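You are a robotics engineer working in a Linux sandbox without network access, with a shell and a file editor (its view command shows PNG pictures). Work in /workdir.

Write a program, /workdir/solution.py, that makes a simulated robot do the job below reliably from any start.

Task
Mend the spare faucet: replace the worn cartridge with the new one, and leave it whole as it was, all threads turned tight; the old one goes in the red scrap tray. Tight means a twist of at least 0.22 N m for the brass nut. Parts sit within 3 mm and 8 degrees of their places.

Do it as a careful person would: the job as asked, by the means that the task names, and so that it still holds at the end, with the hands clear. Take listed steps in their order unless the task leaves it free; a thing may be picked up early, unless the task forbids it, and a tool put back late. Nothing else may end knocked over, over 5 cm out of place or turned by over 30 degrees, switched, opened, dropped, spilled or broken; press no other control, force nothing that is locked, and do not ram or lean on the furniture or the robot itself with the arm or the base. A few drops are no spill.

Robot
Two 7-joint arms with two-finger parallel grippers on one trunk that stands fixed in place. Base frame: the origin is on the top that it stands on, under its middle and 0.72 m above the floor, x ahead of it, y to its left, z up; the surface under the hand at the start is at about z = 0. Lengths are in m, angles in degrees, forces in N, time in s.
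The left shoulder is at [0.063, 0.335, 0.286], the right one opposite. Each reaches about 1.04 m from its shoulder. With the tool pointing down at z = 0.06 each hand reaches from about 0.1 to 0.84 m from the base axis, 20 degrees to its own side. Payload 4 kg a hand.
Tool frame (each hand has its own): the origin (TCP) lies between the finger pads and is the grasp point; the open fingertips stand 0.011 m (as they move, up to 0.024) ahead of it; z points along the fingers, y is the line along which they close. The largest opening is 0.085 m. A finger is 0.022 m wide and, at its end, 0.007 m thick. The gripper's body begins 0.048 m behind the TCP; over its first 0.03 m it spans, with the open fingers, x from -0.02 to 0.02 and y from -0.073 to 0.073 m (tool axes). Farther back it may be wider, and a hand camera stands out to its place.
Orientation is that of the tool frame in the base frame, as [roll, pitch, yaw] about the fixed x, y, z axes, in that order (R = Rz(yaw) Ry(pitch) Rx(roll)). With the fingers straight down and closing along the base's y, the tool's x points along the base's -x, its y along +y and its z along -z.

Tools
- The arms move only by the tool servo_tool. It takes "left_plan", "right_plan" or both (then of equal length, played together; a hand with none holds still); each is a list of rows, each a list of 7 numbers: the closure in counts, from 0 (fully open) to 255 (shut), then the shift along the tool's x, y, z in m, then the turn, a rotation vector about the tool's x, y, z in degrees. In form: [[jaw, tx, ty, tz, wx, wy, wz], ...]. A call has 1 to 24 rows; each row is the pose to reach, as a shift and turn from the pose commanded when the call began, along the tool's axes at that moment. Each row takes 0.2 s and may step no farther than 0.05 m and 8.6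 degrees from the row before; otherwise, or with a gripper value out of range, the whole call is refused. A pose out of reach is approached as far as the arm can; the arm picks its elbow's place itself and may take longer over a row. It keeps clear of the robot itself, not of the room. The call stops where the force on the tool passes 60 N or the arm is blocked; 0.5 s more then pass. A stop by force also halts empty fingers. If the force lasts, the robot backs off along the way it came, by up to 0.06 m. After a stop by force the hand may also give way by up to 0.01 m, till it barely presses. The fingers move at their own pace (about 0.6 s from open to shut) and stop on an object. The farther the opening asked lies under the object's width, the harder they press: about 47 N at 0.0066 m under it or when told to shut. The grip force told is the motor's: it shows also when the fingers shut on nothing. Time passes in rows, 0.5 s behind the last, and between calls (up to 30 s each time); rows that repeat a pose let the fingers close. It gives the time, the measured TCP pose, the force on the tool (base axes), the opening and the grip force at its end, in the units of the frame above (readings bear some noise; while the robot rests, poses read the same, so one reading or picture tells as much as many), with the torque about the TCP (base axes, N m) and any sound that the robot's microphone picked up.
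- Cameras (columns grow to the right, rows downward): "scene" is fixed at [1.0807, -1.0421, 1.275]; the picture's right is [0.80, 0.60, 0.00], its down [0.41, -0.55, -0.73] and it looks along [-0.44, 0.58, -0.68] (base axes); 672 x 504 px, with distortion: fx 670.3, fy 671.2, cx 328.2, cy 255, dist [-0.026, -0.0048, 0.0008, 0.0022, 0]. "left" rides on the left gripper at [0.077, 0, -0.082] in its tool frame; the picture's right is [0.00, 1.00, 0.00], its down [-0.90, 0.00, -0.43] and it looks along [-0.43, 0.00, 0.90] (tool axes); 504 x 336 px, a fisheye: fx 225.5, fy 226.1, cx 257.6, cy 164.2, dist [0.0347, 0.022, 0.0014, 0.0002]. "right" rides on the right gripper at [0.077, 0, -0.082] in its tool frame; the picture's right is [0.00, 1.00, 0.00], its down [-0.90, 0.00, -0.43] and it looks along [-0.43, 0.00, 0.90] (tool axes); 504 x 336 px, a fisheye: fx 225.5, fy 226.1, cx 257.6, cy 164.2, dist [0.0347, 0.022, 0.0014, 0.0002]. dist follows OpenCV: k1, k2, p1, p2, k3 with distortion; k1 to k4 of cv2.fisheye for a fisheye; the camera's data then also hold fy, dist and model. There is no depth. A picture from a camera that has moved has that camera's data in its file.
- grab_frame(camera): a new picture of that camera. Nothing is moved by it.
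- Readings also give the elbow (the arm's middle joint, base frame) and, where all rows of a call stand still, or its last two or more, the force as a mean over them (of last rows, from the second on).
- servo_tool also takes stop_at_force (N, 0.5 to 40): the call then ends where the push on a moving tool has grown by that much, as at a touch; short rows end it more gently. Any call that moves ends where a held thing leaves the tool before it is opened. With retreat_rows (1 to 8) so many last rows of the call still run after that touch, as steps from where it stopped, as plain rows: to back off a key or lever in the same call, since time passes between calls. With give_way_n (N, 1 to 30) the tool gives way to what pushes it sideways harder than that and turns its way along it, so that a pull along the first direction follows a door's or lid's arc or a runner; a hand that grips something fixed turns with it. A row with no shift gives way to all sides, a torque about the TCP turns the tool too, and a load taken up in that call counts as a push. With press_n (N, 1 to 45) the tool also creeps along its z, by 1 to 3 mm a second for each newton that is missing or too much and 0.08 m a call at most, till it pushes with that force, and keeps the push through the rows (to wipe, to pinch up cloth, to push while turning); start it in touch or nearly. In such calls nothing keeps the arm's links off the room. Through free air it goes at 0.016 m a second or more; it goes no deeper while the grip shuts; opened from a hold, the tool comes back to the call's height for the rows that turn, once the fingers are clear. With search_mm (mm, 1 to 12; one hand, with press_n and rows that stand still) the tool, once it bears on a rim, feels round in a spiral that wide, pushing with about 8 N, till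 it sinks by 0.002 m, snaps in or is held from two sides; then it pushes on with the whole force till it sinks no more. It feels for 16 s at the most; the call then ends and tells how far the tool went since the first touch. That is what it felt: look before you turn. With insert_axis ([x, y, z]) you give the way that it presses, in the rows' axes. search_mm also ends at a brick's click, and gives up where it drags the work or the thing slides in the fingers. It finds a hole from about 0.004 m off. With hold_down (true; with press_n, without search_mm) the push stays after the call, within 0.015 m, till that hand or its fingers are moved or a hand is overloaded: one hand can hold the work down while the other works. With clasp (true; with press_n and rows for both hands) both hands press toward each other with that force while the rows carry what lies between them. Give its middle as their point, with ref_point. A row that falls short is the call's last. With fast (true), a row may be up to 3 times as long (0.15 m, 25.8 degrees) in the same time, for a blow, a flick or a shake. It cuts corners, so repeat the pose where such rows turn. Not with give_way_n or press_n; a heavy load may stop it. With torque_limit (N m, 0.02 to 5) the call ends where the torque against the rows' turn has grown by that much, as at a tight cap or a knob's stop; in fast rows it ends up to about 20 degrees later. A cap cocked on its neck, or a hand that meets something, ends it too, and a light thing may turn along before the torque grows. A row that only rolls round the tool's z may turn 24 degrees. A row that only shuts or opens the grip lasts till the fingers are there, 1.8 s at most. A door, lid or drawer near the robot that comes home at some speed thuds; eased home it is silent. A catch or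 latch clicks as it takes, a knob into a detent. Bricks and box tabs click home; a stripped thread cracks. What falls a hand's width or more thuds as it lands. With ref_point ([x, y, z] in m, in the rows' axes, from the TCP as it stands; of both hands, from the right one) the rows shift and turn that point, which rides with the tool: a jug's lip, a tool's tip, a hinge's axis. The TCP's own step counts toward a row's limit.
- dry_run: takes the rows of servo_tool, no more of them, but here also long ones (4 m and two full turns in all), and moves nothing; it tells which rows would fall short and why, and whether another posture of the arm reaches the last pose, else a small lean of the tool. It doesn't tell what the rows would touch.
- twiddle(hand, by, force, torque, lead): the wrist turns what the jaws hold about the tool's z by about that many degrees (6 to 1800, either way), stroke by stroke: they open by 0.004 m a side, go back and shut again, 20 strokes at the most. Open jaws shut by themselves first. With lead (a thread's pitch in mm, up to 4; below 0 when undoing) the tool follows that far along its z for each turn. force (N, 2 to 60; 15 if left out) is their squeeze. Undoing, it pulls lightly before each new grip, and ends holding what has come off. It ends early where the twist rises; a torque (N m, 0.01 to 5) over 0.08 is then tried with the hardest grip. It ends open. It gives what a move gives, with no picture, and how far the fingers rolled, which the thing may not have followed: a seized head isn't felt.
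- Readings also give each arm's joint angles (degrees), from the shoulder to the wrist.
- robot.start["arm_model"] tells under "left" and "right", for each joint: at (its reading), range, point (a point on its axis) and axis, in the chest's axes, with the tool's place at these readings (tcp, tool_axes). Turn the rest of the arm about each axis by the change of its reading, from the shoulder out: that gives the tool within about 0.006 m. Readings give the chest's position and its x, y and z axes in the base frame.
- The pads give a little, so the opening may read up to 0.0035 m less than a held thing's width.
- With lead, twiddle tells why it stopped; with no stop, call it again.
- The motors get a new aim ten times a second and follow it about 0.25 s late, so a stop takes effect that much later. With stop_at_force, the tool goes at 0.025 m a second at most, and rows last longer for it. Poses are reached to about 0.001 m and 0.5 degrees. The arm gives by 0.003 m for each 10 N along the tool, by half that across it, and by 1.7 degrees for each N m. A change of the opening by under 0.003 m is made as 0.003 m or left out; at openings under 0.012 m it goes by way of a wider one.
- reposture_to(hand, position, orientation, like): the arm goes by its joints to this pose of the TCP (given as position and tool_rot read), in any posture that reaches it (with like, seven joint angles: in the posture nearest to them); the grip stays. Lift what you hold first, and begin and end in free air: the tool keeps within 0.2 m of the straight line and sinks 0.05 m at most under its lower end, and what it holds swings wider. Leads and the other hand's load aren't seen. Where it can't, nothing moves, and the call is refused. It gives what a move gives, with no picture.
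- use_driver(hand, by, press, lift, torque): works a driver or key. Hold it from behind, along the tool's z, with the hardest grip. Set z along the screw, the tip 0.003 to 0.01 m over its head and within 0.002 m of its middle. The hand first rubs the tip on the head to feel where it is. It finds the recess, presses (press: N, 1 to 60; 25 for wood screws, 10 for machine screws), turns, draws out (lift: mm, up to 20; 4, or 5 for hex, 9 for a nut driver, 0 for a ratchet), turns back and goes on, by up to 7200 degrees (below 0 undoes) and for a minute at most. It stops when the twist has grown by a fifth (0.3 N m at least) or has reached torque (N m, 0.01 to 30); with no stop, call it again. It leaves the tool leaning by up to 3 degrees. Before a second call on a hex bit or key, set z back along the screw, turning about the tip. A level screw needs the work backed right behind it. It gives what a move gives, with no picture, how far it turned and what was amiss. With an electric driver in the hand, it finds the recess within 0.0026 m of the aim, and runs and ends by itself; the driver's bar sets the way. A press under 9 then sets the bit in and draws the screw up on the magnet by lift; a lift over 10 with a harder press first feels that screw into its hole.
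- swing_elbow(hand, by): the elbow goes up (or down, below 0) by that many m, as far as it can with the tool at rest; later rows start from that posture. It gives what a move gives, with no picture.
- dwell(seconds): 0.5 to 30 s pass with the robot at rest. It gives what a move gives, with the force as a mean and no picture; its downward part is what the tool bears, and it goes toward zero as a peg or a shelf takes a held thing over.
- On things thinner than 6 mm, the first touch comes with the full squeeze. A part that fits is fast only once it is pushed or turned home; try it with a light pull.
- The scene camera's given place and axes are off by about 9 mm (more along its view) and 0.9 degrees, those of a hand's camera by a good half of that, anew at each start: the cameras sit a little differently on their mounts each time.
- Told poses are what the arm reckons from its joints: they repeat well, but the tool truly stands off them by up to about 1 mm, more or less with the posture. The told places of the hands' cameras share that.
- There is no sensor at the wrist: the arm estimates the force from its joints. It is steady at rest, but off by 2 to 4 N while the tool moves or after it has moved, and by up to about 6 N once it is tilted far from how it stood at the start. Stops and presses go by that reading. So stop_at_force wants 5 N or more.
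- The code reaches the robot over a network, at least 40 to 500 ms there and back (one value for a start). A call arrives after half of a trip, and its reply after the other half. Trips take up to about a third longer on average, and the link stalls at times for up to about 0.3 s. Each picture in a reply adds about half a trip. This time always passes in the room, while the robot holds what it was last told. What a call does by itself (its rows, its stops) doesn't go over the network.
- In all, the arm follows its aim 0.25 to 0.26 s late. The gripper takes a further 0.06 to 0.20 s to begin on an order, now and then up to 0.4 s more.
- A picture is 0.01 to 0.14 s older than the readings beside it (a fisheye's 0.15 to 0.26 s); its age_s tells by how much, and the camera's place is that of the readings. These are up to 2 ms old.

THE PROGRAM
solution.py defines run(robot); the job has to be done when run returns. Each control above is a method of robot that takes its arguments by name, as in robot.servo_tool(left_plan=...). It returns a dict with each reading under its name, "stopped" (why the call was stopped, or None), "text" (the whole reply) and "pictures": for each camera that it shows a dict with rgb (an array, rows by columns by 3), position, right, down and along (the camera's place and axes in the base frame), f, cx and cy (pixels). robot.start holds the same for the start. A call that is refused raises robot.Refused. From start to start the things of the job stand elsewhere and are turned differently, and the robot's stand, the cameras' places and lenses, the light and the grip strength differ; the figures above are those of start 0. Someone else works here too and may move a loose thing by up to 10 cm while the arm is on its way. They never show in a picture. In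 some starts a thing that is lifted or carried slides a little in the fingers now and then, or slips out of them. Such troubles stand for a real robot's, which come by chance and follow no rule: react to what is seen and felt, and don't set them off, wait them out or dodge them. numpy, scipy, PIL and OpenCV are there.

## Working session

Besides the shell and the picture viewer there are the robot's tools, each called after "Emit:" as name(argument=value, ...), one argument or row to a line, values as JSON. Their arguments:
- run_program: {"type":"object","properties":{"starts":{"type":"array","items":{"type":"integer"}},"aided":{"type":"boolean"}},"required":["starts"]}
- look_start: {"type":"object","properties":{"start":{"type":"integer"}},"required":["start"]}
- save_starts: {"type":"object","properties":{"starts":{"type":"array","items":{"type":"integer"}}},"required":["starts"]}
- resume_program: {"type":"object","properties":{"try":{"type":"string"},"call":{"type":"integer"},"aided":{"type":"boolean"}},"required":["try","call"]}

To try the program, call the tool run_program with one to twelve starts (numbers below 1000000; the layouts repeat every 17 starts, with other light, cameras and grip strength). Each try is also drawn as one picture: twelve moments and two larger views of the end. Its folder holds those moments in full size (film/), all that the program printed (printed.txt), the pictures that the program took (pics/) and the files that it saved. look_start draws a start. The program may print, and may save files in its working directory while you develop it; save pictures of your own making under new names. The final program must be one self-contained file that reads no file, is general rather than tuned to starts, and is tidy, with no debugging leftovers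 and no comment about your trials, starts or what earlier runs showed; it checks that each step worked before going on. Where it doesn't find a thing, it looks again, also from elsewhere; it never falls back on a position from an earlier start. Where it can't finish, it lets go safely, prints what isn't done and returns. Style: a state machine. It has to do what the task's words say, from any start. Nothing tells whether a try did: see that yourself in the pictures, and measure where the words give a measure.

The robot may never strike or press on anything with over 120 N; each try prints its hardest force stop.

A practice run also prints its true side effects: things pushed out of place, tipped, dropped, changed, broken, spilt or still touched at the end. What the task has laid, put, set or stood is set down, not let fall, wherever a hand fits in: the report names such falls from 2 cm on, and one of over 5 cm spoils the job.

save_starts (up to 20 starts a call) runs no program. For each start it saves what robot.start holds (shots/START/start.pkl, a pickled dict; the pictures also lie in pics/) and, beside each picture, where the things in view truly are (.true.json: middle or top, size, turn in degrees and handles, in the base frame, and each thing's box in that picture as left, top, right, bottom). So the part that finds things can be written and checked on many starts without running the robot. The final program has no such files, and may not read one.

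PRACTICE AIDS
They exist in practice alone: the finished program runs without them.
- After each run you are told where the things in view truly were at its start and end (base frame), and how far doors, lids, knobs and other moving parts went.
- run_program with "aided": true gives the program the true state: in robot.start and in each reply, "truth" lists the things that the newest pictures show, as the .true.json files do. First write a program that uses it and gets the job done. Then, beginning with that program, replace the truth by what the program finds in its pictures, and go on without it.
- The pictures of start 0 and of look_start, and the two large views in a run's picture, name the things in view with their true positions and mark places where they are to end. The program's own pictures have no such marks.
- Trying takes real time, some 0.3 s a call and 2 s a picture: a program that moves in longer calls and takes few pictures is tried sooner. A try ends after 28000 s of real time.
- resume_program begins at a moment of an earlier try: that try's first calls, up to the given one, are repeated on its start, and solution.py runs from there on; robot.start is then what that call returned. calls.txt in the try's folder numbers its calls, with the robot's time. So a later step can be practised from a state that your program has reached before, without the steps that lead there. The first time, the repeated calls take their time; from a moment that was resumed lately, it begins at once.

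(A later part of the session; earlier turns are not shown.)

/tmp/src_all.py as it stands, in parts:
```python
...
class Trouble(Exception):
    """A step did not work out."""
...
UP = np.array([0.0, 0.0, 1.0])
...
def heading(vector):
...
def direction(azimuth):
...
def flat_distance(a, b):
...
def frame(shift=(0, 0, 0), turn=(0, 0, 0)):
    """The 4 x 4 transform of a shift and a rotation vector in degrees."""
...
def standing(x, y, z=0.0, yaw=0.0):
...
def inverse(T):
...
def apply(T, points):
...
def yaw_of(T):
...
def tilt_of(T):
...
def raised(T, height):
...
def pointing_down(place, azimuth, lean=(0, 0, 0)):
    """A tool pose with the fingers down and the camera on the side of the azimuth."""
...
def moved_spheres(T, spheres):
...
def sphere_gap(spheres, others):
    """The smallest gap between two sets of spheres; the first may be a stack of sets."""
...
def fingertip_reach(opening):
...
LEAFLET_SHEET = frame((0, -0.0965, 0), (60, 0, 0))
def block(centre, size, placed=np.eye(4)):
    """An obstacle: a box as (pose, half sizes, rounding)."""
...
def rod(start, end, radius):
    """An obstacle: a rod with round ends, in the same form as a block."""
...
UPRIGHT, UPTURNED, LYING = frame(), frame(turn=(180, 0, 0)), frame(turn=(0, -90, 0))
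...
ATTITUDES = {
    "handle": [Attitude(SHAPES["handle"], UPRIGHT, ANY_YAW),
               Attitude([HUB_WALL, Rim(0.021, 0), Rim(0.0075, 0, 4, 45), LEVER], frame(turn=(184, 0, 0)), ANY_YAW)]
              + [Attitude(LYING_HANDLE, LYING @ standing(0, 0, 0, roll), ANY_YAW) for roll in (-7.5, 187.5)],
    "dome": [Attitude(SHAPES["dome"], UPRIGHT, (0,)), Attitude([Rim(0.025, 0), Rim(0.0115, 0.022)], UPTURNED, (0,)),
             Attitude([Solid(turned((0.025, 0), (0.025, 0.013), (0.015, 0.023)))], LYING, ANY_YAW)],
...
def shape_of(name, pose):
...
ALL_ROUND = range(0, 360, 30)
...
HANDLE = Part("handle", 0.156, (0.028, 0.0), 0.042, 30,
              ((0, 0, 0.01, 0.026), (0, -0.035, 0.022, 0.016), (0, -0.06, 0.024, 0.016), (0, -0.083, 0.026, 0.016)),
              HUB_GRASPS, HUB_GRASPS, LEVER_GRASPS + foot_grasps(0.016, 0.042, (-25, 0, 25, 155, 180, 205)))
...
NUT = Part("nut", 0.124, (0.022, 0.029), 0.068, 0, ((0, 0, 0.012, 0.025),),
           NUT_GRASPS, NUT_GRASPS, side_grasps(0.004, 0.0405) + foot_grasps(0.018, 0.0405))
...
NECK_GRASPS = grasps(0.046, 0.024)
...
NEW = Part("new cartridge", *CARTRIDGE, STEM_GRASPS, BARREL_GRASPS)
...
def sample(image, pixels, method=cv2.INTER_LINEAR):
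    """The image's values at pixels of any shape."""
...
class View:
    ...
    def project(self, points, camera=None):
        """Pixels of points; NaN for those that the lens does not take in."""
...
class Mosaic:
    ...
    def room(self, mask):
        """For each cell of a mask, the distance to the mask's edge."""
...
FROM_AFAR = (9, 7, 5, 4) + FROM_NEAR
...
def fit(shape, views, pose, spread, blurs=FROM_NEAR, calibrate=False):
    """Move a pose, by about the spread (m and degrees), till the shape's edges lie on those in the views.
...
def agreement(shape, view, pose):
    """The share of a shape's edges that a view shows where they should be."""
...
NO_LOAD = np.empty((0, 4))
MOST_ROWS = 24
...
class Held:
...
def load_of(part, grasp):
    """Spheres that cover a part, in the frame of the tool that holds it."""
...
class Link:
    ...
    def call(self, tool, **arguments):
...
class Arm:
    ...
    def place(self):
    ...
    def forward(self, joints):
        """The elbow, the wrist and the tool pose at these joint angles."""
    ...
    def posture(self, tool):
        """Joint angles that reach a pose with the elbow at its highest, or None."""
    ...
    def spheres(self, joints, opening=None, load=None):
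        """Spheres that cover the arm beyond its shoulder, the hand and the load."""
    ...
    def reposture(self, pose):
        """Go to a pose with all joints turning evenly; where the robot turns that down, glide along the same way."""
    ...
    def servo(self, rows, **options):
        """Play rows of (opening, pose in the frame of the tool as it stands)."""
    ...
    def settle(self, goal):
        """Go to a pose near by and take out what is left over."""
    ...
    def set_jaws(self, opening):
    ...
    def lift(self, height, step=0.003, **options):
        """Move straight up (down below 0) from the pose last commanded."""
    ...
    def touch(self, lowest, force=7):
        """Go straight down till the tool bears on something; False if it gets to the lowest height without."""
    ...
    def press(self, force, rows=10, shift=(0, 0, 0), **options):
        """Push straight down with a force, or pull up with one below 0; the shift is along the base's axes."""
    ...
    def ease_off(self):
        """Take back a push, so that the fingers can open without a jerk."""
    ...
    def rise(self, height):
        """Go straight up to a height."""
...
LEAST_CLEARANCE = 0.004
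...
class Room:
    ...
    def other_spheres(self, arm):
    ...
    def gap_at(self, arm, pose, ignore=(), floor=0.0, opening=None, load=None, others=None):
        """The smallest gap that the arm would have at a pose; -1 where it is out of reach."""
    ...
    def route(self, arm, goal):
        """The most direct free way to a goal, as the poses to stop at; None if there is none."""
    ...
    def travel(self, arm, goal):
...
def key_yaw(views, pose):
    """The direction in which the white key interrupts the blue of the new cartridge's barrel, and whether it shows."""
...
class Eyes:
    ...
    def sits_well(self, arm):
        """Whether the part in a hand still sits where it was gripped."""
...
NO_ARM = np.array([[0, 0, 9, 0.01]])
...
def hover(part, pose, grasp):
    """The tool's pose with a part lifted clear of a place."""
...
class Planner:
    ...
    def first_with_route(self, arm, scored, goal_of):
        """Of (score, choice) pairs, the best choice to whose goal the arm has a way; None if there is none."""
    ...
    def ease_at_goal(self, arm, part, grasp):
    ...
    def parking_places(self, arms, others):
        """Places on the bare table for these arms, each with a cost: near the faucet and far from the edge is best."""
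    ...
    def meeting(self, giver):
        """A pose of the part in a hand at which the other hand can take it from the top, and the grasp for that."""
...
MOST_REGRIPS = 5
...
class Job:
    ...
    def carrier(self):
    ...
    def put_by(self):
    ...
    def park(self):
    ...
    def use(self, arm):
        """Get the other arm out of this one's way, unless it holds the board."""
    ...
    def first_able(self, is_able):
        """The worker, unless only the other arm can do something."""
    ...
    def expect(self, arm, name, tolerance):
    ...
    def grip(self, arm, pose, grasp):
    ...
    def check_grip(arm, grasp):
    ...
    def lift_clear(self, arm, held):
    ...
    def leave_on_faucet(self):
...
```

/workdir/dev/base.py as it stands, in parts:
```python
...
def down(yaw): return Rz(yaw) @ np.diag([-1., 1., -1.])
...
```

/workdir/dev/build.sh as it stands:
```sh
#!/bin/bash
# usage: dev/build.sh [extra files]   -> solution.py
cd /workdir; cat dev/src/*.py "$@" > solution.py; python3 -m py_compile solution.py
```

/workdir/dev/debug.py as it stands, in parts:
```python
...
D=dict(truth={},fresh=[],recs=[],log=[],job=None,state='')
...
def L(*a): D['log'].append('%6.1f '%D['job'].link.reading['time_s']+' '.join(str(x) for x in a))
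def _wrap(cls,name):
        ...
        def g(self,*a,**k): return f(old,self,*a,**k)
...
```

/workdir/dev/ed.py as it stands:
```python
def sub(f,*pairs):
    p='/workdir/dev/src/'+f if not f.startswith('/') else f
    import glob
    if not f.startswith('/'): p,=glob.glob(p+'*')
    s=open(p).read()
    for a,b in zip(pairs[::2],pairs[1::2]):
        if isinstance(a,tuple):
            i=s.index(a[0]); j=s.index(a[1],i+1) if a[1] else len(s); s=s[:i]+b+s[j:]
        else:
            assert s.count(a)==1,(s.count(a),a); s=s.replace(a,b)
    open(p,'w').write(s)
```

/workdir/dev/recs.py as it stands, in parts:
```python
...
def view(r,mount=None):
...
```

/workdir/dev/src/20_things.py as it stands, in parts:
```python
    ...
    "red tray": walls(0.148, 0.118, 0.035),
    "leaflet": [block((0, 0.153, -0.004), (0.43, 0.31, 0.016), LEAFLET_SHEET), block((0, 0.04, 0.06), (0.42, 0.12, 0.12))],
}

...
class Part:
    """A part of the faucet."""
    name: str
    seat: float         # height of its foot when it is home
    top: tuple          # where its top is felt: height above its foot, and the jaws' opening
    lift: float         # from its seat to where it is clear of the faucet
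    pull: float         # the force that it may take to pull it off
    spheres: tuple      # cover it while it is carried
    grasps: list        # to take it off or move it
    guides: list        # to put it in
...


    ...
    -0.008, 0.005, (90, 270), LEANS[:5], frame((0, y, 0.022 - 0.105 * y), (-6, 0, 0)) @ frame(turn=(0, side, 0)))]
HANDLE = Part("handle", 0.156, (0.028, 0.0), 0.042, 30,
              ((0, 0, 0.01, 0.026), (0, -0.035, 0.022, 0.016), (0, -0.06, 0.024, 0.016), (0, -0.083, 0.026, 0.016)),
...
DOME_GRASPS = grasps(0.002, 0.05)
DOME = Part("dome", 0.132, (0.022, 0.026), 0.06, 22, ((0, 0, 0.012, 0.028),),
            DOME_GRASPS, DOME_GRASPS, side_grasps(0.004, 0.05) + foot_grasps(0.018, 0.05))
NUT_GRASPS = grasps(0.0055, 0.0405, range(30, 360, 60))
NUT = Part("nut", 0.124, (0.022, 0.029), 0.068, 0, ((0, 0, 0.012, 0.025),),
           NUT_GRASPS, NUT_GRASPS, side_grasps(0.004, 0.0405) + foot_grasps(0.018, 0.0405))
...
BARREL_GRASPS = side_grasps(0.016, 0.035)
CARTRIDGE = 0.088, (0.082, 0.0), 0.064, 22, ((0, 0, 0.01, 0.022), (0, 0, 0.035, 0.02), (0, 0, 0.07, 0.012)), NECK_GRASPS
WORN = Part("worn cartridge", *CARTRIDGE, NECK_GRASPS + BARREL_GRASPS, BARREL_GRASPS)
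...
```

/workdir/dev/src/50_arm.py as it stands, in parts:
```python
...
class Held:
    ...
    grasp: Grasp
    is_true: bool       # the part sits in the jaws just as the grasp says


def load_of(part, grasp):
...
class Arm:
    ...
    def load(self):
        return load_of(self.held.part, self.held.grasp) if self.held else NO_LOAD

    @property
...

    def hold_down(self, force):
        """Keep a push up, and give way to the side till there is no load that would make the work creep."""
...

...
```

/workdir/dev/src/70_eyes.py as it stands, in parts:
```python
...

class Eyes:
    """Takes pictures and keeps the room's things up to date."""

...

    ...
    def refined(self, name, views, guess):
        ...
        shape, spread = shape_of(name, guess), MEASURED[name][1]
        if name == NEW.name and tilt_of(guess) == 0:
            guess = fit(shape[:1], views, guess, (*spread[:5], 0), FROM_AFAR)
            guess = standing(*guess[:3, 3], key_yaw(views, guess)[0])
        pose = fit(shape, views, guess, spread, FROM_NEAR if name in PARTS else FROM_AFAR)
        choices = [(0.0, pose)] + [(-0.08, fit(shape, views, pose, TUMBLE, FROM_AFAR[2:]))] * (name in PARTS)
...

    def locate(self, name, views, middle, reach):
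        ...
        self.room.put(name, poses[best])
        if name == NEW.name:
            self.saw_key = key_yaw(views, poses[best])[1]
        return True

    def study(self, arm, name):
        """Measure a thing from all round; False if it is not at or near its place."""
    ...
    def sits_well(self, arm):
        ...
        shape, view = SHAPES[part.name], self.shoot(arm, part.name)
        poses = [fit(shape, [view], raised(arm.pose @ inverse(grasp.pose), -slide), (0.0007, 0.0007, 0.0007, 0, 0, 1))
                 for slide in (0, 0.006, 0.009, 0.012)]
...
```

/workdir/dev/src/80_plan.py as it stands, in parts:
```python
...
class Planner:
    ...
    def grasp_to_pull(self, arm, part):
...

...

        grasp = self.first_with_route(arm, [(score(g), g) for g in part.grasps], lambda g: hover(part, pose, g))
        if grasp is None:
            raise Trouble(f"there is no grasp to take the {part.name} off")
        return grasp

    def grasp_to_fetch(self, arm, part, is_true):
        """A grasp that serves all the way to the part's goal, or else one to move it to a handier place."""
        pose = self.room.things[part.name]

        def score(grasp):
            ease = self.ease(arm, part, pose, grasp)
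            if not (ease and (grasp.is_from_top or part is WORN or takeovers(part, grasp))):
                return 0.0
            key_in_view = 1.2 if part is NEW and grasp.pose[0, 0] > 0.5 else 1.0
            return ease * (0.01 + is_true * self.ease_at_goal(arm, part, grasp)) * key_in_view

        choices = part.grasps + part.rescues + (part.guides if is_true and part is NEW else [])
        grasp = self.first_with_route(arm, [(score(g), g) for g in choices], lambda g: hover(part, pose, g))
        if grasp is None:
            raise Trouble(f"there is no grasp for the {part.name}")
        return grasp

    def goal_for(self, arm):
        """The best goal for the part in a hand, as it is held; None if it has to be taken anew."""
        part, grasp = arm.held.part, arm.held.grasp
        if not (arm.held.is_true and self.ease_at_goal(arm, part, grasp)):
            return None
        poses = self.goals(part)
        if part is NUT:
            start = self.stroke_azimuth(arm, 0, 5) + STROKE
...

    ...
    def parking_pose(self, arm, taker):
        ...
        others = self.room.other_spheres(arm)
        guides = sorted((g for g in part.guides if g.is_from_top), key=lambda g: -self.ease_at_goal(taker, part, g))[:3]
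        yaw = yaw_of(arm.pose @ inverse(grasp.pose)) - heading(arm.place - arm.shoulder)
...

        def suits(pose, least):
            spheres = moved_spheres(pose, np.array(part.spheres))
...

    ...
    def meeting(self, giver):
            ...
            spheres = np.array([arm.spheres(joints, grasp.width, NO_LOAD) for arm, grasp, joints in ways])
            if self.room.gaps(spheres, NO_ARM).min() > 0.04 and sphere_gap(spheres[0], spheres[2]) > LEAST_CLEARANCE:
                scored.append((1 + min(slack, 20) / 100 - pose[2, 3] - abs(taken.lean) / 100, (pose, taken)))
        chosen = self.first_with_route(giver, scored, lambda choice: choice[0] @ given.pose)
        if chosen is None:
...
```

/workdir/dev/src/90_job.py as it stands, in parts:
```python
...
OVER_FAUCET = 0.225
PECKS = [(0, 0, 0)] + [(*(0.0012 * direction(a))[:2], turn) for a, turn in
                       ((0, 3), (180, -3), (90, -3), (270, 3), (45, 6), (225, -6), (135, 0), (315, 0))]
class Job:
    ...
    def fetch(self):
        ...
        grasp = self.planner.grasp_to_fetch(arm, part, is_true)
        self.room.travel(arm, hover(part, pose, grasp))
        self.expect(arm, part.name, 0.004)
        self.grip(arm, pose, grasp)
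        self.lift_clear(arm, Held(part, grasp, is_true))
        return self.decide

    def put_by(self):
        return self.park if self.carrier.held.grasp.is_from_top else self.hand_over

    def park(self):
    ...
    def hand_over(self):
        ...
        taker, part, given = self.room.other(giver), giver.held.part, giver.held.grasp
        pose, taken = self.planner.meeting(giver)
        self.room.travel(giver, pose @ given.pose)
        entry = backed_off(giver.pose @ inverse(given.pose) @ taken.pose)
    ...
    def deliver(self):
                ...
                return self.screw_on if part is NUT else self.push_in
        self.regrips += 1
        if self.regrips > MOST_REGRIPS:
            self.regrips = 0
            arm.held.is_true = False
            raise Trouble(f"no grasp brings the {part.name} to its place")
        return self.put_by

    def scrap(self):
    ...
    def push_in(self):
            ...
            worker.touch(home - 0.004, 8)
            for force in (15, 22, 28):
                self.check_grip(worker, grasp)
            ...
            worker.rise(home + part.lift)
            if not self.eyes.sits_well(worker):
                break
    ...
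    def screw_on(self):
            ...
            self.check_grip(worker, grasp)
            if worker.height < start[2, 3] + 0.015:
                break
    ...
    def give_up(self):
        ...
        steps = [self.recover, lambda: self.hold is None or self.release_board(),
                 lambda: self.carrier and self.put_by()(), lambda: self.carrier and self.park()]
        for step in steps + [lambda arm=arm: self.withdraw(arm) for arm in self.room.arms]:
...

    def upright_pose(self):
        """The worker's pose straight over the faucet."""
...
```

```bash
cd /workdir && python3 - <<'E'
import sys; sys.path.insert(0,'dev')
from ed import sub
sub('20_',
'''    "leaflet": [block((0, 0.153, -0.004), (0.43, 0.31, 0.016), LEAFLET_SHEET), block((0, 0.04, 0.06), (0.42, 0.12, 0.12))],
''','''    "leaflet": [block((0, 0.153, -0.004), (0.43, 0.31, 0.016), LEAFLET_SHEET), block((0, 0.04, 0.06), (0.42, 0.12, 0.12)),
                rod((-0.2, 0.057, 0.262), (0.2, 0.057, 0.262), 0.024)],
''',
'''    pull: float ''','''    mouth: float        # from its seat to where it gets stuck if it is off the mark
    pull: float ''',
'0.156, (0.028, 0.0), 0.042, 30,','0.156, (0.028, 0.0), 0.042, 0.014, 30,',
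'0.132, (0.022, 0.026), 0.06, 22,','0.132, (0.022, 0.026), 0.06, 0.014, 22,',
'0.124, (0.022, 0.029), 0.068, 0,','0.124, (0.022, 0.029), 0.068, 0.021, 0,',
'CARTRIDGE = 0.088, (0.082, 0.0), 0.064, 22, ((0, 0, 0.01, 0.022), (0, 0, 0.035, 0.02), (0, 0, 0.07, 0.012)), NECK_GRASPS',
'''CARTRIDGE = (0.088, (0.082, 0.0), 0.064, 0.029, 22,
             ((0, 0, 0.01, 0.022), (0, 0, 0.035, 0.02), (0, 0, 0.07, 0.012)), NECK_GRASPS)''')
sub('50_','''    is_true: bool       # the part sits in the jaws just as the grasp says
''','''    is_true: bool       # the part sits in the jaws just as the grasp says
    was_offered: bool = False       # the other hand has tried to take it over
''',
'''        return load_of(self.held.part, self.held.grasp) if self.held else NO_LOAD
''','''        if not self.held:
            return NO_LOAD
        return load_of(self.held.part, self.held.grasp) + (0, 0, 0, 0 if self.held.is_true else 0.008)
''',
'''    def hold_down(self''','''    def drag(self, shift, force):
        """Slide the tool along the base's axes while it pushes down."""
        axes = self.pose[:3, :3]
        rows = [(self.opening, frame(share * shift @ axes)) for share in np.arange(1, MOST_ROWS + 1) / MOST_ROWS]
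        return self.servo(rows, press_n=force, insert_axis=(-axes[2]).tolist())

    def hold_down(self''')
sub('70_','''class Eyes:''','''def right_way_round(views, pose):
    """The new cartridge lying at a pose, or turned end for end: its foot is blue, the end with the neck is not."""
    def blue_at_neck(T):
        point = apply(T, [(0, 0, 0.042)])
        facing = np.array([max((view.camera[:3, 3] - point[0]) @ T[:3, 2], 0) + 1e-6 for view in views])
        return np.average([sample(view.maps["blue"], view.project(point))[0] for view in views], weights=facing)

    return min(pose, pose @ frame((0, 0, 0.0408), (180, 0, 0)), key=blue_at_neck)


class Eyes:''',
'''        if name == NEW.name and tilt_of(guess) == 0:
            guess = fit(shape[:1], views, guess, (*spread[:5], 0), FROM_AFAR)
            guess = standing(*guess[:3, 3], key_yaw(views, guess)[0])
''','''        if name == NEW.name:
            guess = fit(shape[:1], views, guess, spread, FROM_AFAR)
            is_lying = tilt_of(guess) > 45
            guess = right_way_round(views, guess) if is_lying else standing(*guess[:3, 3], key_yaw(views, guess)[0])
''',
('''        poses = [fit(shape, [view], raised(arm.pose''',None),'''        gripped = arm.pose @ inverse(grasp.pose)
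        pose = max((fit(shape, [view], raised(gripped, -slide), (0.0007, 0.0007, 0.0007, 0, 0, 1))
                    for slide in (0, 0.006, 0.009, 0.012)), key=lambda T: agreement(shape, view, T))
        sight = (gripped - view.camera)[:3, 3] + 0.015 * UP
        return np.linalg.norm(np.cross((pose - gripped)[:3, 3], sight)) < 0.0025 * np.linalg.norm(sight)
''')
sub('80_',
('''        guides = sorted((g for g in part.guides''',"        def suits"),'''        rest, guides = UPRIGHT, sorted(part.guides, key=lambda g: -self.ease_at_goal(taker, part, g))
        guides = [g for g in guides if g.is_from_top][:3]
        if not grasp.is_from_top:
            rest = max((each.poses[0] for each in ATTITUDES[part.name]), key=lambda T: tilt_of(T @ grasp.pose))
            guides, taker = [grasp], arm
        yaw = yaw_of(arm.pose) - yaw_of(rest @ grasp.pose) - heading(arm.place - arm.shoulder)
        places = self.parking_places((arm, taker), others)
        choices = sorted(product(places[:60] + places[60::len(places) // 60 + 1], range(-135, 181, 45)),
                         key=lambda choice: choice[0][0] + abs(choice[1]) / 1000)
        poses = [standing(*place, yaw + heading(place - arm.shoulder) + turn) @ rest for (_, place), turn in choices]

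''',
'''            if self.room.gaps(spheres, NO_ARM).min() > 0.04 and sphere_gap(spheres[0], spheres[2]) > LEAST_CLEARANCE:
                scored.append((1 + min(slack, 20) / 100 - pose[2, 3] - abs(taken.lean) / 100, (pose, taken)))
''','''            gap = self.room.gaps(spheres, NO_ARM).min()
            if gap > 0.04 and sphere_gap(spheres[0], spheres[2]) > LEAST_CLEARANCE:
                cost = pose[2, 3] + flat_distance(pose[:3, 3], giver.place) / 2 + abs(taken.lean) / 100
                scored.append((2 + min(slack, 20) / 100 + 4 * min(gap, 0.08) - cost, (pose, taken)))
''',
'''    def goal_for(self''','''    def drag_for(self, arm, part):
        """Where to put the shut fingertips on a part that no grasp reaches, and the shift that brings it into the open."""
        pose, middle = self.room.things[part.name], self.room.middle(part.name)
        if part is HANDLE:
            middle = apply(pose, part.spheres[0][:3]) * (1, 1, 0)
        top = apply(pose, shape_of(part.name, pose)[0].corners)[:, 2].max()
        floor, others = self.room.floor(middle[None])[0], self.room.other_spheres(arm)
        body = moved_spheres(pose, np.array(part.spheres))
        scored = []
        for length, way in product((0.03, 0.05, 0.08), ALL_ROUND):
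            shifts = np.linspace(0, length, 9)[:, None] * direction(way)
            gaps = self.room.gaps(body + np.c_[shifts, np.zeros(9)][:, None], others, (part.name,), floor)
            apart = np.linalg.norm(self.room.bare_spots - middle - shifts[-1], axis=1).min()
            if (np.any(gaps < np.minimum(gaps[0], 0.003) - 0.001) or np.any(self.room.floor(middle + 1.3 * shifts) != floor)
                    or (floor == 0 and apart > 0.04)):
                continue
            for lean, azimuth in product((0, 20, -20, -40), ALL_ROUND):
                tips = pointing_down(middle + top * UP, azimuth, lean * direction(azimuth + 90))
                start = tips @ frame((0, 0, -fingertip_reach(0)))
                gap = min(self.room.gap_at(arm, T, (part.name,), floor, 0.0, NO_LOAD, others)
                          for T in (raised(start, 0.06), start, frame(shifts[-1]) @ start))
                score = min(gaps[-1].min(), 0.04) + min(gap, 0.015) - abs(lean) / 4000 - length / 20
                scored.append(((gap > 0) * (1 + score), (start, shifts[-1])))
        return self.first_with_route(arm, scored, lambda choice: raised(choice[0], 0.06))

    def goal_for(self''',
'''        grasp = self.first_with_route(arm, [(score(g), g) for g in choices], lambda g: hover(part, pose, g))
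        if grasp is None:
            raise Trouble(f"there is no grasp for the {part.name}")
        return grasp
''','''        return self.first_with_route(arm, [(score(g), g) for g in choices], lambda g: hover(part, pose, g))
''',
'''or else one to move it to a handier place."""''','''or else one to move it to a handier place; or None."""''')
sub('90_',
'''        self.room.travel(arm, hover(part, pose, grasp))
        self.expect(arm, part.name, 0.004)
        self.grip(arm, pose, grasp)
        self.lift_clear(arm, Held(part, grasp, is_true))
        return self.decide
''','''        if grasp is None:
            return self.nudge
        self.room.travel(arm, hover(part, pose, grasp))
        self.expect(arm, part.name, 0.004)
        self.grip(arm, pose, grasp)
        self.lift_clear(arm, Held(part, grasp, is_true))
        return self.decide

    def nudge(self):
        """Drag a part that lies too close to something into the open."""
        part = (self.strays or self.to_place)[0]
        arm = self.use(self.first_able(lambda arm: self.planner.drag_for(self.use(arm), part) is not None))
        chosen = self.planner.drag_for(arm, part)
        if chosen is None:
            raise Trouble(f"the {part.name} cannot be reached")
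        start, shift = chosen
        self.room.travel(arm, raised(start, 0.06))
        self.expect(arm, part.name, 0.004)
        arm.set_jaws(0)
        arm.settle(raised(start, 0.015))
        if arm.touch(start[2, 3] - 0.022, 6):
            arm.drag(shift, 8)
            self.room.things[part.name][:3, 3] += shift
        arm.rise(start[2, 3] + 0.06)
        self.unsure.add(part.name)
        self.count_regrip(part)
        return self.decide
''',
'''        return self.park if self.carrier.held.grasp.is_from_top else self.hand_over
''','''        held = self.carrier.held
        return self.park if held.grasp.is_from_top or held.was_offered else self.hand_over
''',
'''        pose, taken = self.planner.meeting(giver)
''','''        giver.held.was_offered = True
        pose, taken = self.planner.meeting(giver)
''',
'''        self.regrips += 1
        if self.regrips > MOST_REGRIPS:
            self.regrips = 0
            arm.held.is_true = False
            raise Trouble(f"no grasp brings the {part.name} to its place")
        return self.put_by
''','''        arm.held.is_true = False
        self.count_regrip(part)
        return self.put_by
''',
'''    def upright_pose(self''','''    def count_regrip(self, part):
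        self.regrips += 1
        if self.regrips % MOST_REGRIPS == 0:
            raise Trouble(f"no grasp brings the {part.name} to its place")

    def upright_pose(self''',
('''            for force in (15, 22, 28):''',"            if not self.eyes.sits_well(worker)"),'''            is_in = False
            for force in PUSHES:
                height = worker.height
                worker.press(force)
                self.check_grip(worker, grasp)
                is_in = worker.height < home + part.mouth - 0.006
                if "snap" in self.link.sounds or (is_in and force > 25 and worker.height > height - 0.001):
                    break
            worker.ease_off()
            if is_in or "snap" in self.link.sounds or worker.lift(0.02, stop_at_force=10)["stopped"]:
                self.leave_on_faucet()
                return self.decide
            worker.rise(home + part.lift)
''',
'''PECKS = [''','''PUSHES = (15, 22, 28, 35, 35, 35)
PECKS = [''',
"if worker.height < start[2, 3] + 0.015:","if worker.height < start[2, 3] + NUT.mouth - 0.006:",
"lambda: self.carrier and self.put_by()(), lambda: self.carrier and self.park()]","lambda: self.carrier and self.park()]")
E
grep -n "snap" runs/041_start17[134]/log.txt | cut -c1-150 | head; grep -A9 PUSH_IN runs/041_start173/log.txt | tail -22 | sed 's/\.0\([],]\)/\1/g' | cut -c1-130
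```

```text
runs/041_start171/log.txt:410: 962.9      #399 servo r {'press_n': 22} [0.2871, -0.214, 0.1547] az -56.7 F [-4.0, -4.0, 22.0] Mz -0.08 w 0.0495 snap 
runs/041_start171/log.txt:450:1058.5      #437 servo r {'press_n': 28} [0.2878, -0.2144, 0.1771] az 18.8 F [-5.0, -2.0, 26.0] Mz -0.01 w 0.0417 snap 
runs/041_start173/log.txt:443: 930.1      #430 servo r {'press_n': 30} [0.6512, -0.0324, 0.1781] az 29.9 F [-8.0, -5.0, 30.0] Mz 0.03 w 0.0248 snap 
runs/041_start173/log.txt:473: 999.4      #460 servo r {'press_n': 22} [0.6508, -0.0326, 0.1788] az 48.1 F [-4.0, -5.0, 21.0] Mz 0.26 w 0.0416 snap 
runs/041_start174/log.txt:409: 998.6      #398 servo l {'press_n': 28} [0.2883, 0.1275, 0.153] az -106.7 F [-3.0, 8.0, 28.0] Mz 0.12 w 0.0496 snap 
runs/041_start174/log.txt:485:1286.0      #481 servo l {'press_n': 22} [0.2895, 0.1272, 0.1789] az -31.3 F [-2.0, 5.0, 21.0] Mz 0.35 w 0.0416 snap 
--
 895.1 PUSH_IN n 414 cpu 17
 896.8      #415 servo r  [0.651, -0.0327, 0.2065] az -27.2 F [2, -1, -1] Mz 0.07 w 0.05  
 901.5      #416 servo r {'stop_at_force': 8} [0.6508, -0.0326, 0.1557] az -27.3 F [0, -0, 2] Mz -0.11 w 0.05  STOP in row 19 (rig
 904.0      #417 servo r {'press_n': 15} [0.651, -0.0326, 0.1554] az -27.2 F [-3, -1, 14] Mz -0.11 w 0.05  
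 906.6      #418 servo r {'press_n': 22} [0.6515, -0.0326, 0.1534] az -27.2 F [-5, -3, 22] Mz -0.06 w 0.05  
 909.2      #419 servo r {'press_n': 28} [0.6515, -0.0327, 0.1533] az -27.3 F [-7, -4, 28] Mz -0.09 w 0.05  
 910.4      #420 servo r  [0.6514, -0.0327, 0.1534] az -27.2 F [-3, -2, 17] Mz -0.06 w 0.05  
 911.4      #421 servo r  [0.6515, -0.0326, 0.1535] az -27.2 F [-3, -2, 11] Mz -0.07 w 0.05  
 912.3      #422 servo r  [0.6514, -0.0326, 0.1535] az -27.2 F [-2, -1, 7] Mz -0.06 w 0.05  
 914.1      #423 servo r  [0.6514, -0.0326, 0.1536] az -27.3 F [0, 0, -0] Mz -0.04 w 0.0748  
--
 988.0 PUSH_IN n 455 cpu 19
 989.7      #456 servo r  [0.6506, -0.0336, 0.2133] az 47.4 F [0, -1, -1] Mz -0.04 w 0.0416  
 991.1      #457 servo r  [0.651, -0.0325, 0.2131] az 47.9 F [-0, -2, -2] Mz -0.09 w 0.0416  
 994.3      #458 servo r {'stop_at_force': 8} [0.6509, -0.0323, 0.1798] az 47.9 F [1, -1, 4] Mz 0.16 w 0.0416  
 996.9      #459 servo r {'press_n': 15} [0.651, -0.032, 0.1796] az 47.9 F [-1, -2, 14] Mz 0.16 w 0.0416  
 999.4      #460 servo r {'press_n': 22} [0.6508, -0.0326, 0.1788] az 48.1 F [-4, -5, 21] Mz 0.26 w 0.0416 snap 
1000.6      #461 servo r  [0.6508, -0.0326, 0.1788] az 48.1 F [-2, -4, 13] Mz 0.26 w 0.0416  
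1001.6      #462 servo r  [0.6508, -0.0326, 0.1788] az 48.1 F [-0, -3, 8] Mz 0.25 w 0.0416  
1002.4      #463 servo r  [0.6509, -0.0326, 0.1788] az 48.1 F [1, -2, 4] Mz 0.25 w 0.0416  
1004.2      #464 servo r  [0.6508, -0.0326, 0.1788] az 48.1 F [0, -0, -0] Mz 0.12 w 0.0664  
```

```bash
cd /workdir && python3 - <<'E'
import sys; sys.path.insert(0,'dev')
from ed import sub
sub('90_',
'''        arm = self.use(self.first_able(lambda arm: self.planner.drag_for(self.use(arm), part) is not None))
        chosen = self.planner.drag_for(arm, part)
        if chosen is None:
            raise''','''        for arm in self.seeing_arms:
            chosen = self.planner.drag_for(self.use(arm), part)
            if chosen:
                break
        else:
            raise''',
'''        arms = [arm for arm in (self.worker, self.holder) if arm.side in self.eyes.mounts]
        return next(filter(is_able, arms), self.worker)
''','''        return next(filter(is_able, self.seeing_arms), self.worker)
''',
'''    @property
    def strays''','''    @property
    def seeing_arms(self):
        """The arms whose cameras are calibrated, the worker first."""
        return [arm for arm in (self.worker, self.holder) if arm.side in self.eyes.mounts]

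    @property
    def strays''',
"is_in and force > 25 and","is_in and force > 30 and",
'''            if top > self.tops[part.seat] + 0.0006:
''','''            if top > self.tops[part.seat] + 0.0006 or not (part is NEW or "snap" in self.link.sounds):
''')
E
cat > dev/exp_drop.py <<'E'

# emulated drops: open the fingers in the middle of a carry
DROP=dict(rng=None,done=set(),plan={})
@_wrap(Room,'travel')
def _(old,s,arm,goal):
    job=D['job']
    if DROP['rng'] is None:
        DROP['rng']=rng=np.random.default_rng(int(abs(job.link.robot.start['right_position'][0])*1e4)+SEED)
        slots=[('handle','park'),('dome','park'),('nut','park'),('worn cartridge','scrap'),('new cartridge','deliver'),('nut','deliver'),('dome','deliver'),('handle','deliver')]
        DROP['plan']={slots[i] for i in rng.permutation(8)[:COUNT]} if PLAN is None else set(PLAN)
    rng=DROP['rng']; key=(arm.held.part.name,D['state']) if arm.held else None
    if key not in DROP['plan']: return old(s,arm,goal)
    DROP['plan'].remove(key); stops=s.route(arm,goal)
    if stops is None: return old(s,arm,goal)
    k=rng.integers(len(stops)); f=rng.choice([0,rng.uniform(0.1,0.9),rng.uniform(0.1,0.9),rng.uniform(0.1,0.9),1]) if SHARE is None else SHARE
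    for T in stops[:k]: arm.reposture(T)
    T=arm.forward(arm.joints+(arm.posture(stops[k])-arm.joints)*f)[2]
    if arm.posture(T) is not None and f>0: arm.reposture(T)
    if rng.random()<TIP:
        for lean in (50,40,30):
            T=arm.pose@frame(turn=(0,lean*rng.choice([-1,1]),0))
            if s.gap_at(arm,T)>0.01 and s.route(arm,T): old(s,arm,T); break
    L('  DROP',key,np.round(arm.place,3),'f %.1f'%f); print('DROP',key,np.round(arm.place,2))
    arm.set_jaws(arm.width+0.012); job.link.call('dwell',seconds=1); arm.set_jaws(0)
    raise Trouble('emulated slip')
E
cat > /tmp/p.py <<'E'
SEED,COUNT,PLAN,SHARE,TIP=0,2,None,None,0.3
E
dev/build.sh dev/debug.py dev/exp_drop.py /tmp/p.py
```

```text
(no output)
```

Emit:
run_program(
  starts=[172,180,181,182,183,184],
  aided=true,
)

```text
start 172: the program ran to its end; ended at 1244 s after 486 calls; force stops 0; side effects: none; picture: runs/045_start172/film.png
truly, at the start (base frame, m): spare faucet body middle [0.208, -0.155, 0.066], turned -86.0 degrees; new cartridge middle [0.171, 0.217, 0.045], turned -104.0 degrees; chrome dome middle [0.248, -0.153, 0.143], turned -86.0 degrees; chrome handle middle [0.212, -0.155, 0.173], turned -86.0 degrees; fct scrap top [0.136, 0.059, 0.004], turned -85.0 degrees; faucet leaflet middle [0.494, 0.084, 0.133], turned -105.0 degrees
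truly, at the end (base frame, m): spare faucet body middle [0.208, -0.156, 0.066], turned -86.0 degrees; new cartridge middle [0.248, -0.154, 0.129], turned -86.0 degrees; brass nut middle [0.336, -0.139, 0.011], turned 119.0 degrees; chrome dome middle [0.37, -0.3, 0.011], turned -124.0 degrees; chrome handle middle [0.421, -0.193, 0.017], turned -126.0 degrees; worn cartridge middle [0.139, 0.06, 0.045], turned 150.0 degrees; fct scrap top [0.136, 0.059, 0.004], turned -85.0 degrees
take_off: the right arm has no free way
DROP ('nut', 'deliver') [ 0.35 -0.18  0.19]
deliver: emulated slip
nudge: the nut cannot be reached
nudge: the nut cannot be reached
nudge: the nut cannot be reached
nudge: the nut cannot be reached
nudge: the nut cannot be reached
nudge: the nut cannot be reached
nudge: the nut cannot be reached
nudge: the nut cannot be reached
nudge: the nut cannot be reached
nudge: the nut cannot be reached
Not done: fit the nut, fit the dome, fit the handle
t 1244 calls 486 cpu 35 worker right troubles 12

start 180: the program ran to its end; ended at 1508 s after 617 calls; force stops 0; side effects: none; picture: runs/045_start180/film.png
truly, at the start (base frame, m): spare faucet body middle [0.691, -0.137, 0.066], turned -12.0 degrees; new cartridge middle [0.204, -0.114, 0.045], turned 1.0 degrees; chrome dome middle [0.699, -0.098, 0.143], turned -12.0 degrees; chrome handle middle [0.692, -0.132, 0.173], turned -12.0 degrees; fct scrap top [0.362, -0.125, 0.004], turned 119.0 degrees; faucet leaflet middle [0.497, 0.192, 0.133], turned -18.0 degrees; red scrap tray middle [0.362, -0.125, 0.018], turned 119.0 degrees; white spares tray middle [0.203, -0.114, 0.006], turned 1.0 degrees
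truly, at the end (base frame, m): spare faucet body middle [0.693, -0.138, 0.066], turned -12.0 degrees; new cartridge middle [0.703, -0.099, 0.129], turned -13.0 degrees; chrome dome middle [0.701, -0.099, 0.143], turned -12.0 degrees; chrome handle middle [0.693, -0.133, 0.173], turned -13.0 degrees; worn cartridge middle [0.361, -0.123, 0.045], turned -93.0 degrees; fct scrap top [0.362, -0.125, 0.004], turned 119.0 degrees; pine drawer box middle [0.63, 0.77, 0.179], turned 0.0 degrees
truly, parts that move: first nail slides from 0 (shut) to 17 (open) mm: 0 at the start, 0 to 0 on the way, 0 at the end
take_off: the board is no longer held down
DROP ('new cartridge', 'deliver') [ 0.65 -0.04  0.24]
deliver: emulated slip
DROP ('handle', 'deliver') [ 0.51 -0.07  0.17]
deliver: emulated slip
The faucet is mended.
t 1508 calls 617 cpu 87 worker right troubles 3

start 181: the program ran to its end; ended at 1336 s after 595 calls; force stops 0; side effects: none; picture: runs/045_start181/film.png
truly, at the start (base frame, m): spare faucet body middle [0.597, -0.125, 0.066], turned 41.0 degrees; new cartridge middle [0.173, -0.121, 0.045], turned -17.0 degrees; chrome dome middle [0.571, -0.094, 0.143], turned 41.0 degrees; chrome handle middle [0.594, -0.121, 0.173], turned 41.0 degrees; fct scrap top [0.331, -0.04, 0.004], turned 76.0 degrees; faucet leaflet middle [0.491, 0.223, 0.133], turned 6.0 degrees; red scrap tray middle [0.331, -0.04, 0.018], turned 76.0 degrees
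truly, at the end (base frame, m): spare faucet body middle [0.597, -0.126, 0.066], turned 41.0 degrees; new cartridge middle [0.572, -0.095, 0.129], turned 41.0 degrees; chrome dome middle [0.57, -0.096, 0.143], turned 39.0 degrees; chrome handle middle [0.593, -0.123, 0.173], turned 39.0 degrees; worn cartridge middle [0.332, -0.039, 0.045], turned 79.0 degrees; fct scrap top [0.334, -0.041, 0.004], turned 77.0 degrees
truly, parts that move: first nail slides from 0 (shut) to 17 (open) mm: 0 at the start, 0 to 0 on the way, 0 at the end
DROP ('nut', 'park') [ 0.57 -0.1   0.22]
park: emulated slip
DROP ('new cartridge', 'deliver') [ 0.29 -0.06  0.19]
deliver: emulated slip
The faucet is mended.
t 1336 calls 595 cpu 48 worker right troubles 2

start 182: the program ran to its end; ended at 1984 s after 700 calls; force stops 0; side effects: none; picture: runs/045_start182/film.png
truly, at the start (base frame, m): spare faucet body middle [0.675, -0.105, 0.066], turned 4.0 degrees; new cartridge middle [0.142, -0.111, 0.045], turned -1.0 degrees; chrome dome middle [0.673, -0.065, 0.143], turned 4.0 degrees; chrome handle middle [0.675, -0.1, 0.173], turned 4.0 degrees; fct scrap top [0.311, -0.075, 0.004], turned 121.0 degrees; faucet leaflet middle [0.437, 0.158, 0.133], turned 4.0 degrees; red scrap tray middle [0.311, -0.075, 0.018], turned 121.0 degrees
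truly, at the end (base frame, m): spare faucet body middle [0.676, -0.105, 0.066], turned 4.0 degrees; new cartridge middle [0.675, -0.064, 0.129], turned 4.0 degrees; chrome dome middle [0.673, -0.065, 0.143], turned 2.0 degrees; chrome handle middle [0.676, -0.1, 0.173], turned 4.0 degrees; worn cartridge middle [0.317, -0.069, 0.045], turned 118.0 degrees; fct scrap top [0.31, -0.075, 0.004], turned 120.0 degrees
truly, parts that move: first nail slides from 0 (shut) to 17 (open) mm: 0 at the start, 0 to 0 on the way, 0 at the end; second nail slides from 0 (shut) to 17 (open) mm: 0 at the start, 0 to 0 on the way, 0 at the end
park: the right arm was stopped: stopped in row 5 (right hand): the held thing left the tool; the commanded pose is now the measured one
deliver: the right arm was stopped: stopped (right hand): the held thing left the tool; the commanded pose is now the measured one
fetch: the fingers met something on their way down
fetch: the handle is not where it was
DROP ('handle', 'deliver') [ 0.66 -0.06  0.22]
deliver: emulated slip
take_off: the handle is not on the faucet
The faucet is mended.
t 1984 calls 700 cpu 284 worker right troubles 6

start 183: the program ran to its end; ended at 1451 s after 588 calls; force stops 0; side effects: none; picture: runs/045_start183/film.png
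truly, at the start (base frame, m): spare faucet body middle [0.252, 0.062, 0.066], turned 148.0 degrees; new cartridge middle [0.7, 0.12, 0.045], turned 156.0 degrees; chrome dome middle [0.231, 0.028, 0.143], turned 148.0 degrees; chrome handle middle [0.25, 0.058, 0.173], turned 148.0 degrees; fct scrap top [0.512, 0.142, 0.004], turned 77.0 degrees; faucet leaflet middle [0.513, -0.23, 0.133], turned 166.0 degrees; red scrap tray middle [0.512, 0.142, 0.018], turned 77.0 degrees
truly, at the end (base frame, m): spare faucet body middle [0.252, 0.063, 0.066], turned 149.0 degrees; chrome dome middle [0.231, 0.028, 0.143], turned -46.0 degrees; chrome handle middle [0.248, 0.059, 0.173], turned 151.0 degrees; worn cartridge middle [0.519, 0.151, 0.045], turned 76.0 degrees; fct scrap top [0.512, 0.142, 0.004], turned 77.0 degrees; pine drawer box middle [0.27, -0.77, 0.179], turned 180.0 degrees
DROP ('nut', 'park') [-0.01 -0.13  0.11]
park: emulated slip
DROP ('nut', 'deliver') [-0.01 -0.14  0.1 ]
deliver: emulated slip
The faucet is mended.
t 1451 calls 588 cpu 29 worker left troubles 2

start 184: the program ran to its end; ended at 641 s after 261 calls; force stops 0; side effects: none; picture: runs/045_start184/film.png
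truly, at the start (base frame, m): spare faucet body middle [0.396, -0.493, 0.066], turned -69.0 degrees; new cartridge middle [0.064, -0.106, 0.045], turned -44.0 degrees; chrome dome middle [0.433, -0.479, 0.143], turned -69.0 degrees; chrome handle middle [0.4, -0.492, 0.173], turned -69.0 degrees; fct scrap top [0.23, -0.183, 0.004], turned -62.0 degrees; faucet leaflet middle [0.402, 0.047, 0.133], turned -52.0 degrees; red scrap tray middle [0.23, -0.183, 0.018], turned -62.0 degrees
truly, at the end (base frame, m): spare faucet body middle [0.396, -0.496, 0.066], turned -70.0 degrees; new cartridge middle [0.064, -0.106, 0.045], turned -44.0 degrees; chrome dome middle [0.434, -0.482, 0.143], turned -70.0 degrees; chrome handle middle [0.311, -0.443, 0.035], turned -135.0 degrees; worn cartridge middle [0.434, -0.483, 0.129], turned -70.0 degrees; fct scrap top [0.23, -0.183, 0.004], turned -62.0 degrees; screwdriver bit middle [0.52, 0.654, 0.161], turned to 0.0 degrees (shut 0.0, open 360.0); cordless screwdriver middle [0.449, 0.725, 0.161], turned -45.0 degrees; sanding block middle [0.544, 0.757, 0.155], turned 135.0 degrees
truly, parts that move: screwdriver bit turns from 0 (shut) to 360 (open) degrees: 0 at the start, 0 to 0 on the way, 0 at the end
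take_off: the board is no longer held down
take_off: the board is no longer held down
take_off: the board is no longer held down
take_off: the board is no longer held down
take_off: the board is no longer held down
DROP ('handle', 'park') [ 0.43 -0.48  0.22]
park: emulated slip
take_off: the board is no longer held down
take_off: the board is no longer held down
take_off: the board is no longer held down
take_off: the board is no longer held down
take_off: the board is no longer held down
hold_board: the faucet is not in its place
Not done: take off the handle, take off the dome, take off the nut, take off the worn cartridge, scrap the worn cartridge, fit the new cartridge, fit the nut, fit the dome, fit the handle
t 641 calls 261 cpu 12 worker right troubles 12
```

```bash
cd /workdir; S='s/\.0\([],]\)/\1/g'; grep -A16 -m2 HOLD_BOARD runs/045_start184/log.txt | sed "$S" | cut -c1-150 | head -36; echo; grep -B7 -m1 'no longer' runs/045_start180/log.txt | sed "$S" | cut -c1-150;  echo; grep -B5 -A3 -m1 'no free way' runs/045_start172/log.txt | sed "$S" | cut -c1-150
```

```text
  72.5 HOLD_BOARD n 23 cpu 4
  81.6      #24 repos r  [0.4336, -0.478, 0.2251] az -30.0 F [-0, 0, -0] Mz -0.06 w 0.0852  
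  81.6   confirm faucet True err[-0.3 0.6 0.0|-0.7] ag 0.74 rec 11
  86.3      #26 repos l  [0.4149, 0.0807, 0.338] az -35.3 F [2, 1, 2] Mz -0.02 w 0.0852  
  91.3      #27 repos l  [0.4235, -0.3673, 0.2194] az 95.5 F [3, 1, 3] Mz -0.44 w 0.0852  
  93.4      #28 repos l  [0.4233, -0.3675, 0.1314] az 95.5 F [3, -0, 3] Mz -0.36 w 0.0852  
  93.4   confirm faucet True err[-0.3 0.6 0.0|-0.7] ag 0.74 rec 12
  95.7      #30 servo l  [0.4305, -0.4406, 0.0803] az 94.8 F [2, 0, 3] Mz -0.36 w 0.0852  
  97.1      #31 servo l  [0.4307, -0.4394, 0.0573] az 95.6 F [3, 2, 5] Mz -0.44 w 0.0852  
  99.4      #32 servo l {'stop_at_force': 8} [0.431, -0.4402, 0.0493] az 95.3 F [3, 1, 3] Mz -0.53 w 0.0852  STOP in row 7 (left hand): the force on t
 102.5      #33 servo l {'press_n': 38} [0.4342, -0.4431, 0.0491] az 95.7 F [3, 2, 5] Mz -0.43 w 0.0855  STOP in row 10 (left hand): the arm was block
 105.6      #34 servo l {'press_n': 38} [0.4377, -0.4474, 0.0487] az 95.7 F [3, 1, 5] Mz -0.54 w 0.0855  STOP in row 10 (left hand): the arm was block
 108.3      #35 servo l {'press_n': 38} [0.4412, -0.4523, 0.0483] az 95.8 F [-3, 14, 38] Mz -0.37 w 0.0867  
 111.4      #36 servo l {'press_n': 38} [0.4409, -0.4519, 0.0488] az 95.7 F [2, 1, 4] Mz -0.41 w 0.0855  STOP in row 10 (left hand): the arm was block
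 111.4 TAKE_OFF n 36 cpu 5
 111.4   TROUBLE the board is no longer held down
 111.4 RECOVER n 36 cpu 5
--
 127.2 HOLD_BOARD n 42 cpu 5
 128.1      #43 repos r  [0.4335, -0.478, 0.2251] az -30.0 F [-0, 0, 0] Mz 0.02 w 0.0852  
 128.1   confirm faucet True err[-0.3 0.6 0.0|-0.7] ag 0.75 rec 13
 132.8      #45 repos l  [0.415, 0.0816, 0.3381] az -34.9 F [1, -1, 1] Mz 0.08 w 0.0852  
 137.8      #46 repos l  [0.4237, -0.367, 0.2198] az 95.7 F [4, 1, 4] Mz -0.63 w 0.0852  
 139.9      #47 repos l  [0.4231, -0.3677, 0.1315] az 95.6 F [3, -0, 3] Mz -0.46 w 0.0852  
 139.9   confirm faucet True err[-0.3 0.6 0.0|-0.7] ag 0.75 rec 14
 142.3      #49 servo l  [0.4314, -0.4397, 0.0795] az 95.2 F [4, -1, 3] Mz -0.53 w 0.0852  
 143.7      #50 servo l  [0.4302, -0.4401, 0.0578] az 95.3 F [4, 1, 3] Mz -0.43 w 0.0852  
 145.8      #51 servo l {'stop_at_force': 8} [0.4303, -0.4405, 0.0494] az 95.3 F [3, 0, 3] Mz -0.27 w 0.0852  STOP in row 7 (left hand): the force on 
 148.9      #52 servo l {'press_n': 38} [0.4335, -0.4441, 0.0492] az 95.6 F [2, 3, 5] Mz -0.31 w 0.0855  STOP in row 10 (left hand): the arm was block
 151.5      #53 servo l {'press_n': 38} [0.4369, -0.448, 0.0486] az 95.7 F [-0, 11, 37] Mz -0.44 w 0.0867  
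 154.7      #54 servo l {'press_n': 38} [0.4367, -0.4475, 0.0491] az 95.7 F [1, 2, 6] Mz -0.27 w 0.0855  STOP in row 10 (left hand): the arm was block
 154.7 TAKE_OFF n 54 cpu 5
 154.7   TROUBLE the board is no longer held down
 154.7 RECOVER n 54 cpu 5
 156.3 RELEASE_BOARD n 55 cpu 5

 133.8      #39 servo l {'stop_at_force': 8} [0.6699, -0.0712, 0.0491] az 137.2 F [-1, 1, 5] Mz 0.19 w 0.0853  STOP in row 7 (left hand): the force on
 136.4      #40 servo l {'press_n': 38} [0.6706, -0.0729, 0.0486] az 137.6 F [-15, 12, 38] Mz 0.15 w 0.086  
 139.0      #41 servo l {'press_n': 38} [0.6705, -0.0728, 0.0486] az 137.6 F [-8, 7, 38] Mz 0.22 w 0.0855  
 141.6      #42 servo l {'press_n': 38} [0.6704, -0.0727, 0.0486] az 137.6 F [-4, 4, 38] Mz 0.44 w 0.0855  
 144.2      #43 servo l {'press_n': 38} [0.6703, -0.0727, 0.0486] az 137.6 F [-2, 2, 38] Mz 0.51 w 0.0855  
 147.2      #44 servo l {'press_n': 38} [0.6698, -0.0724, 0.0487] az 137.7 F [-1, 3, 5] Mz 0.13 w 0.0853  STOP in row 10 (left hand): the arm was bloc
 147.2 TAKE_OFF n 44 cpu 6
 147.2   TROUBLE the board is no longer held down

 185.7      #68 servo r  [0.4501, -0.2097, 0.0238] az -37.3 F [1, 0, 1] Mz 0.11 w 0.0668  
 188.1      #69 servo r  [0.4496, -0.2098, 0.0929] az -37.3 F [0, 0, -1] Mz 0.04 w 0.0668  
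 189.2      #70 servo r  [0.4497, -0.2098, 0.0932] az -37.3 F [0, -0, -1] Mz 0.04 w 0.0852  
 189.2   confirm handle True err[0.4 -0.6 0.0|0.7] ag 0.78 rec 19
 189.2 TAKE_OFF n 71 cpu 6
 189.2   TROUBLE the right arm has no free way
 189.2 RECOVER n 71 cpu 7
 192.7      #73 servo r  [0.4496, -0.2098, 0.0931] az -37.3 F [0, -0, -1] Mz 0.05 w 0.0852  
 195.1      #74 servo r  [0.4495, -0.2103, 0.1627] az -37.3 F [-0, 1, -1] Mz 0.11 w 0.0852  
```

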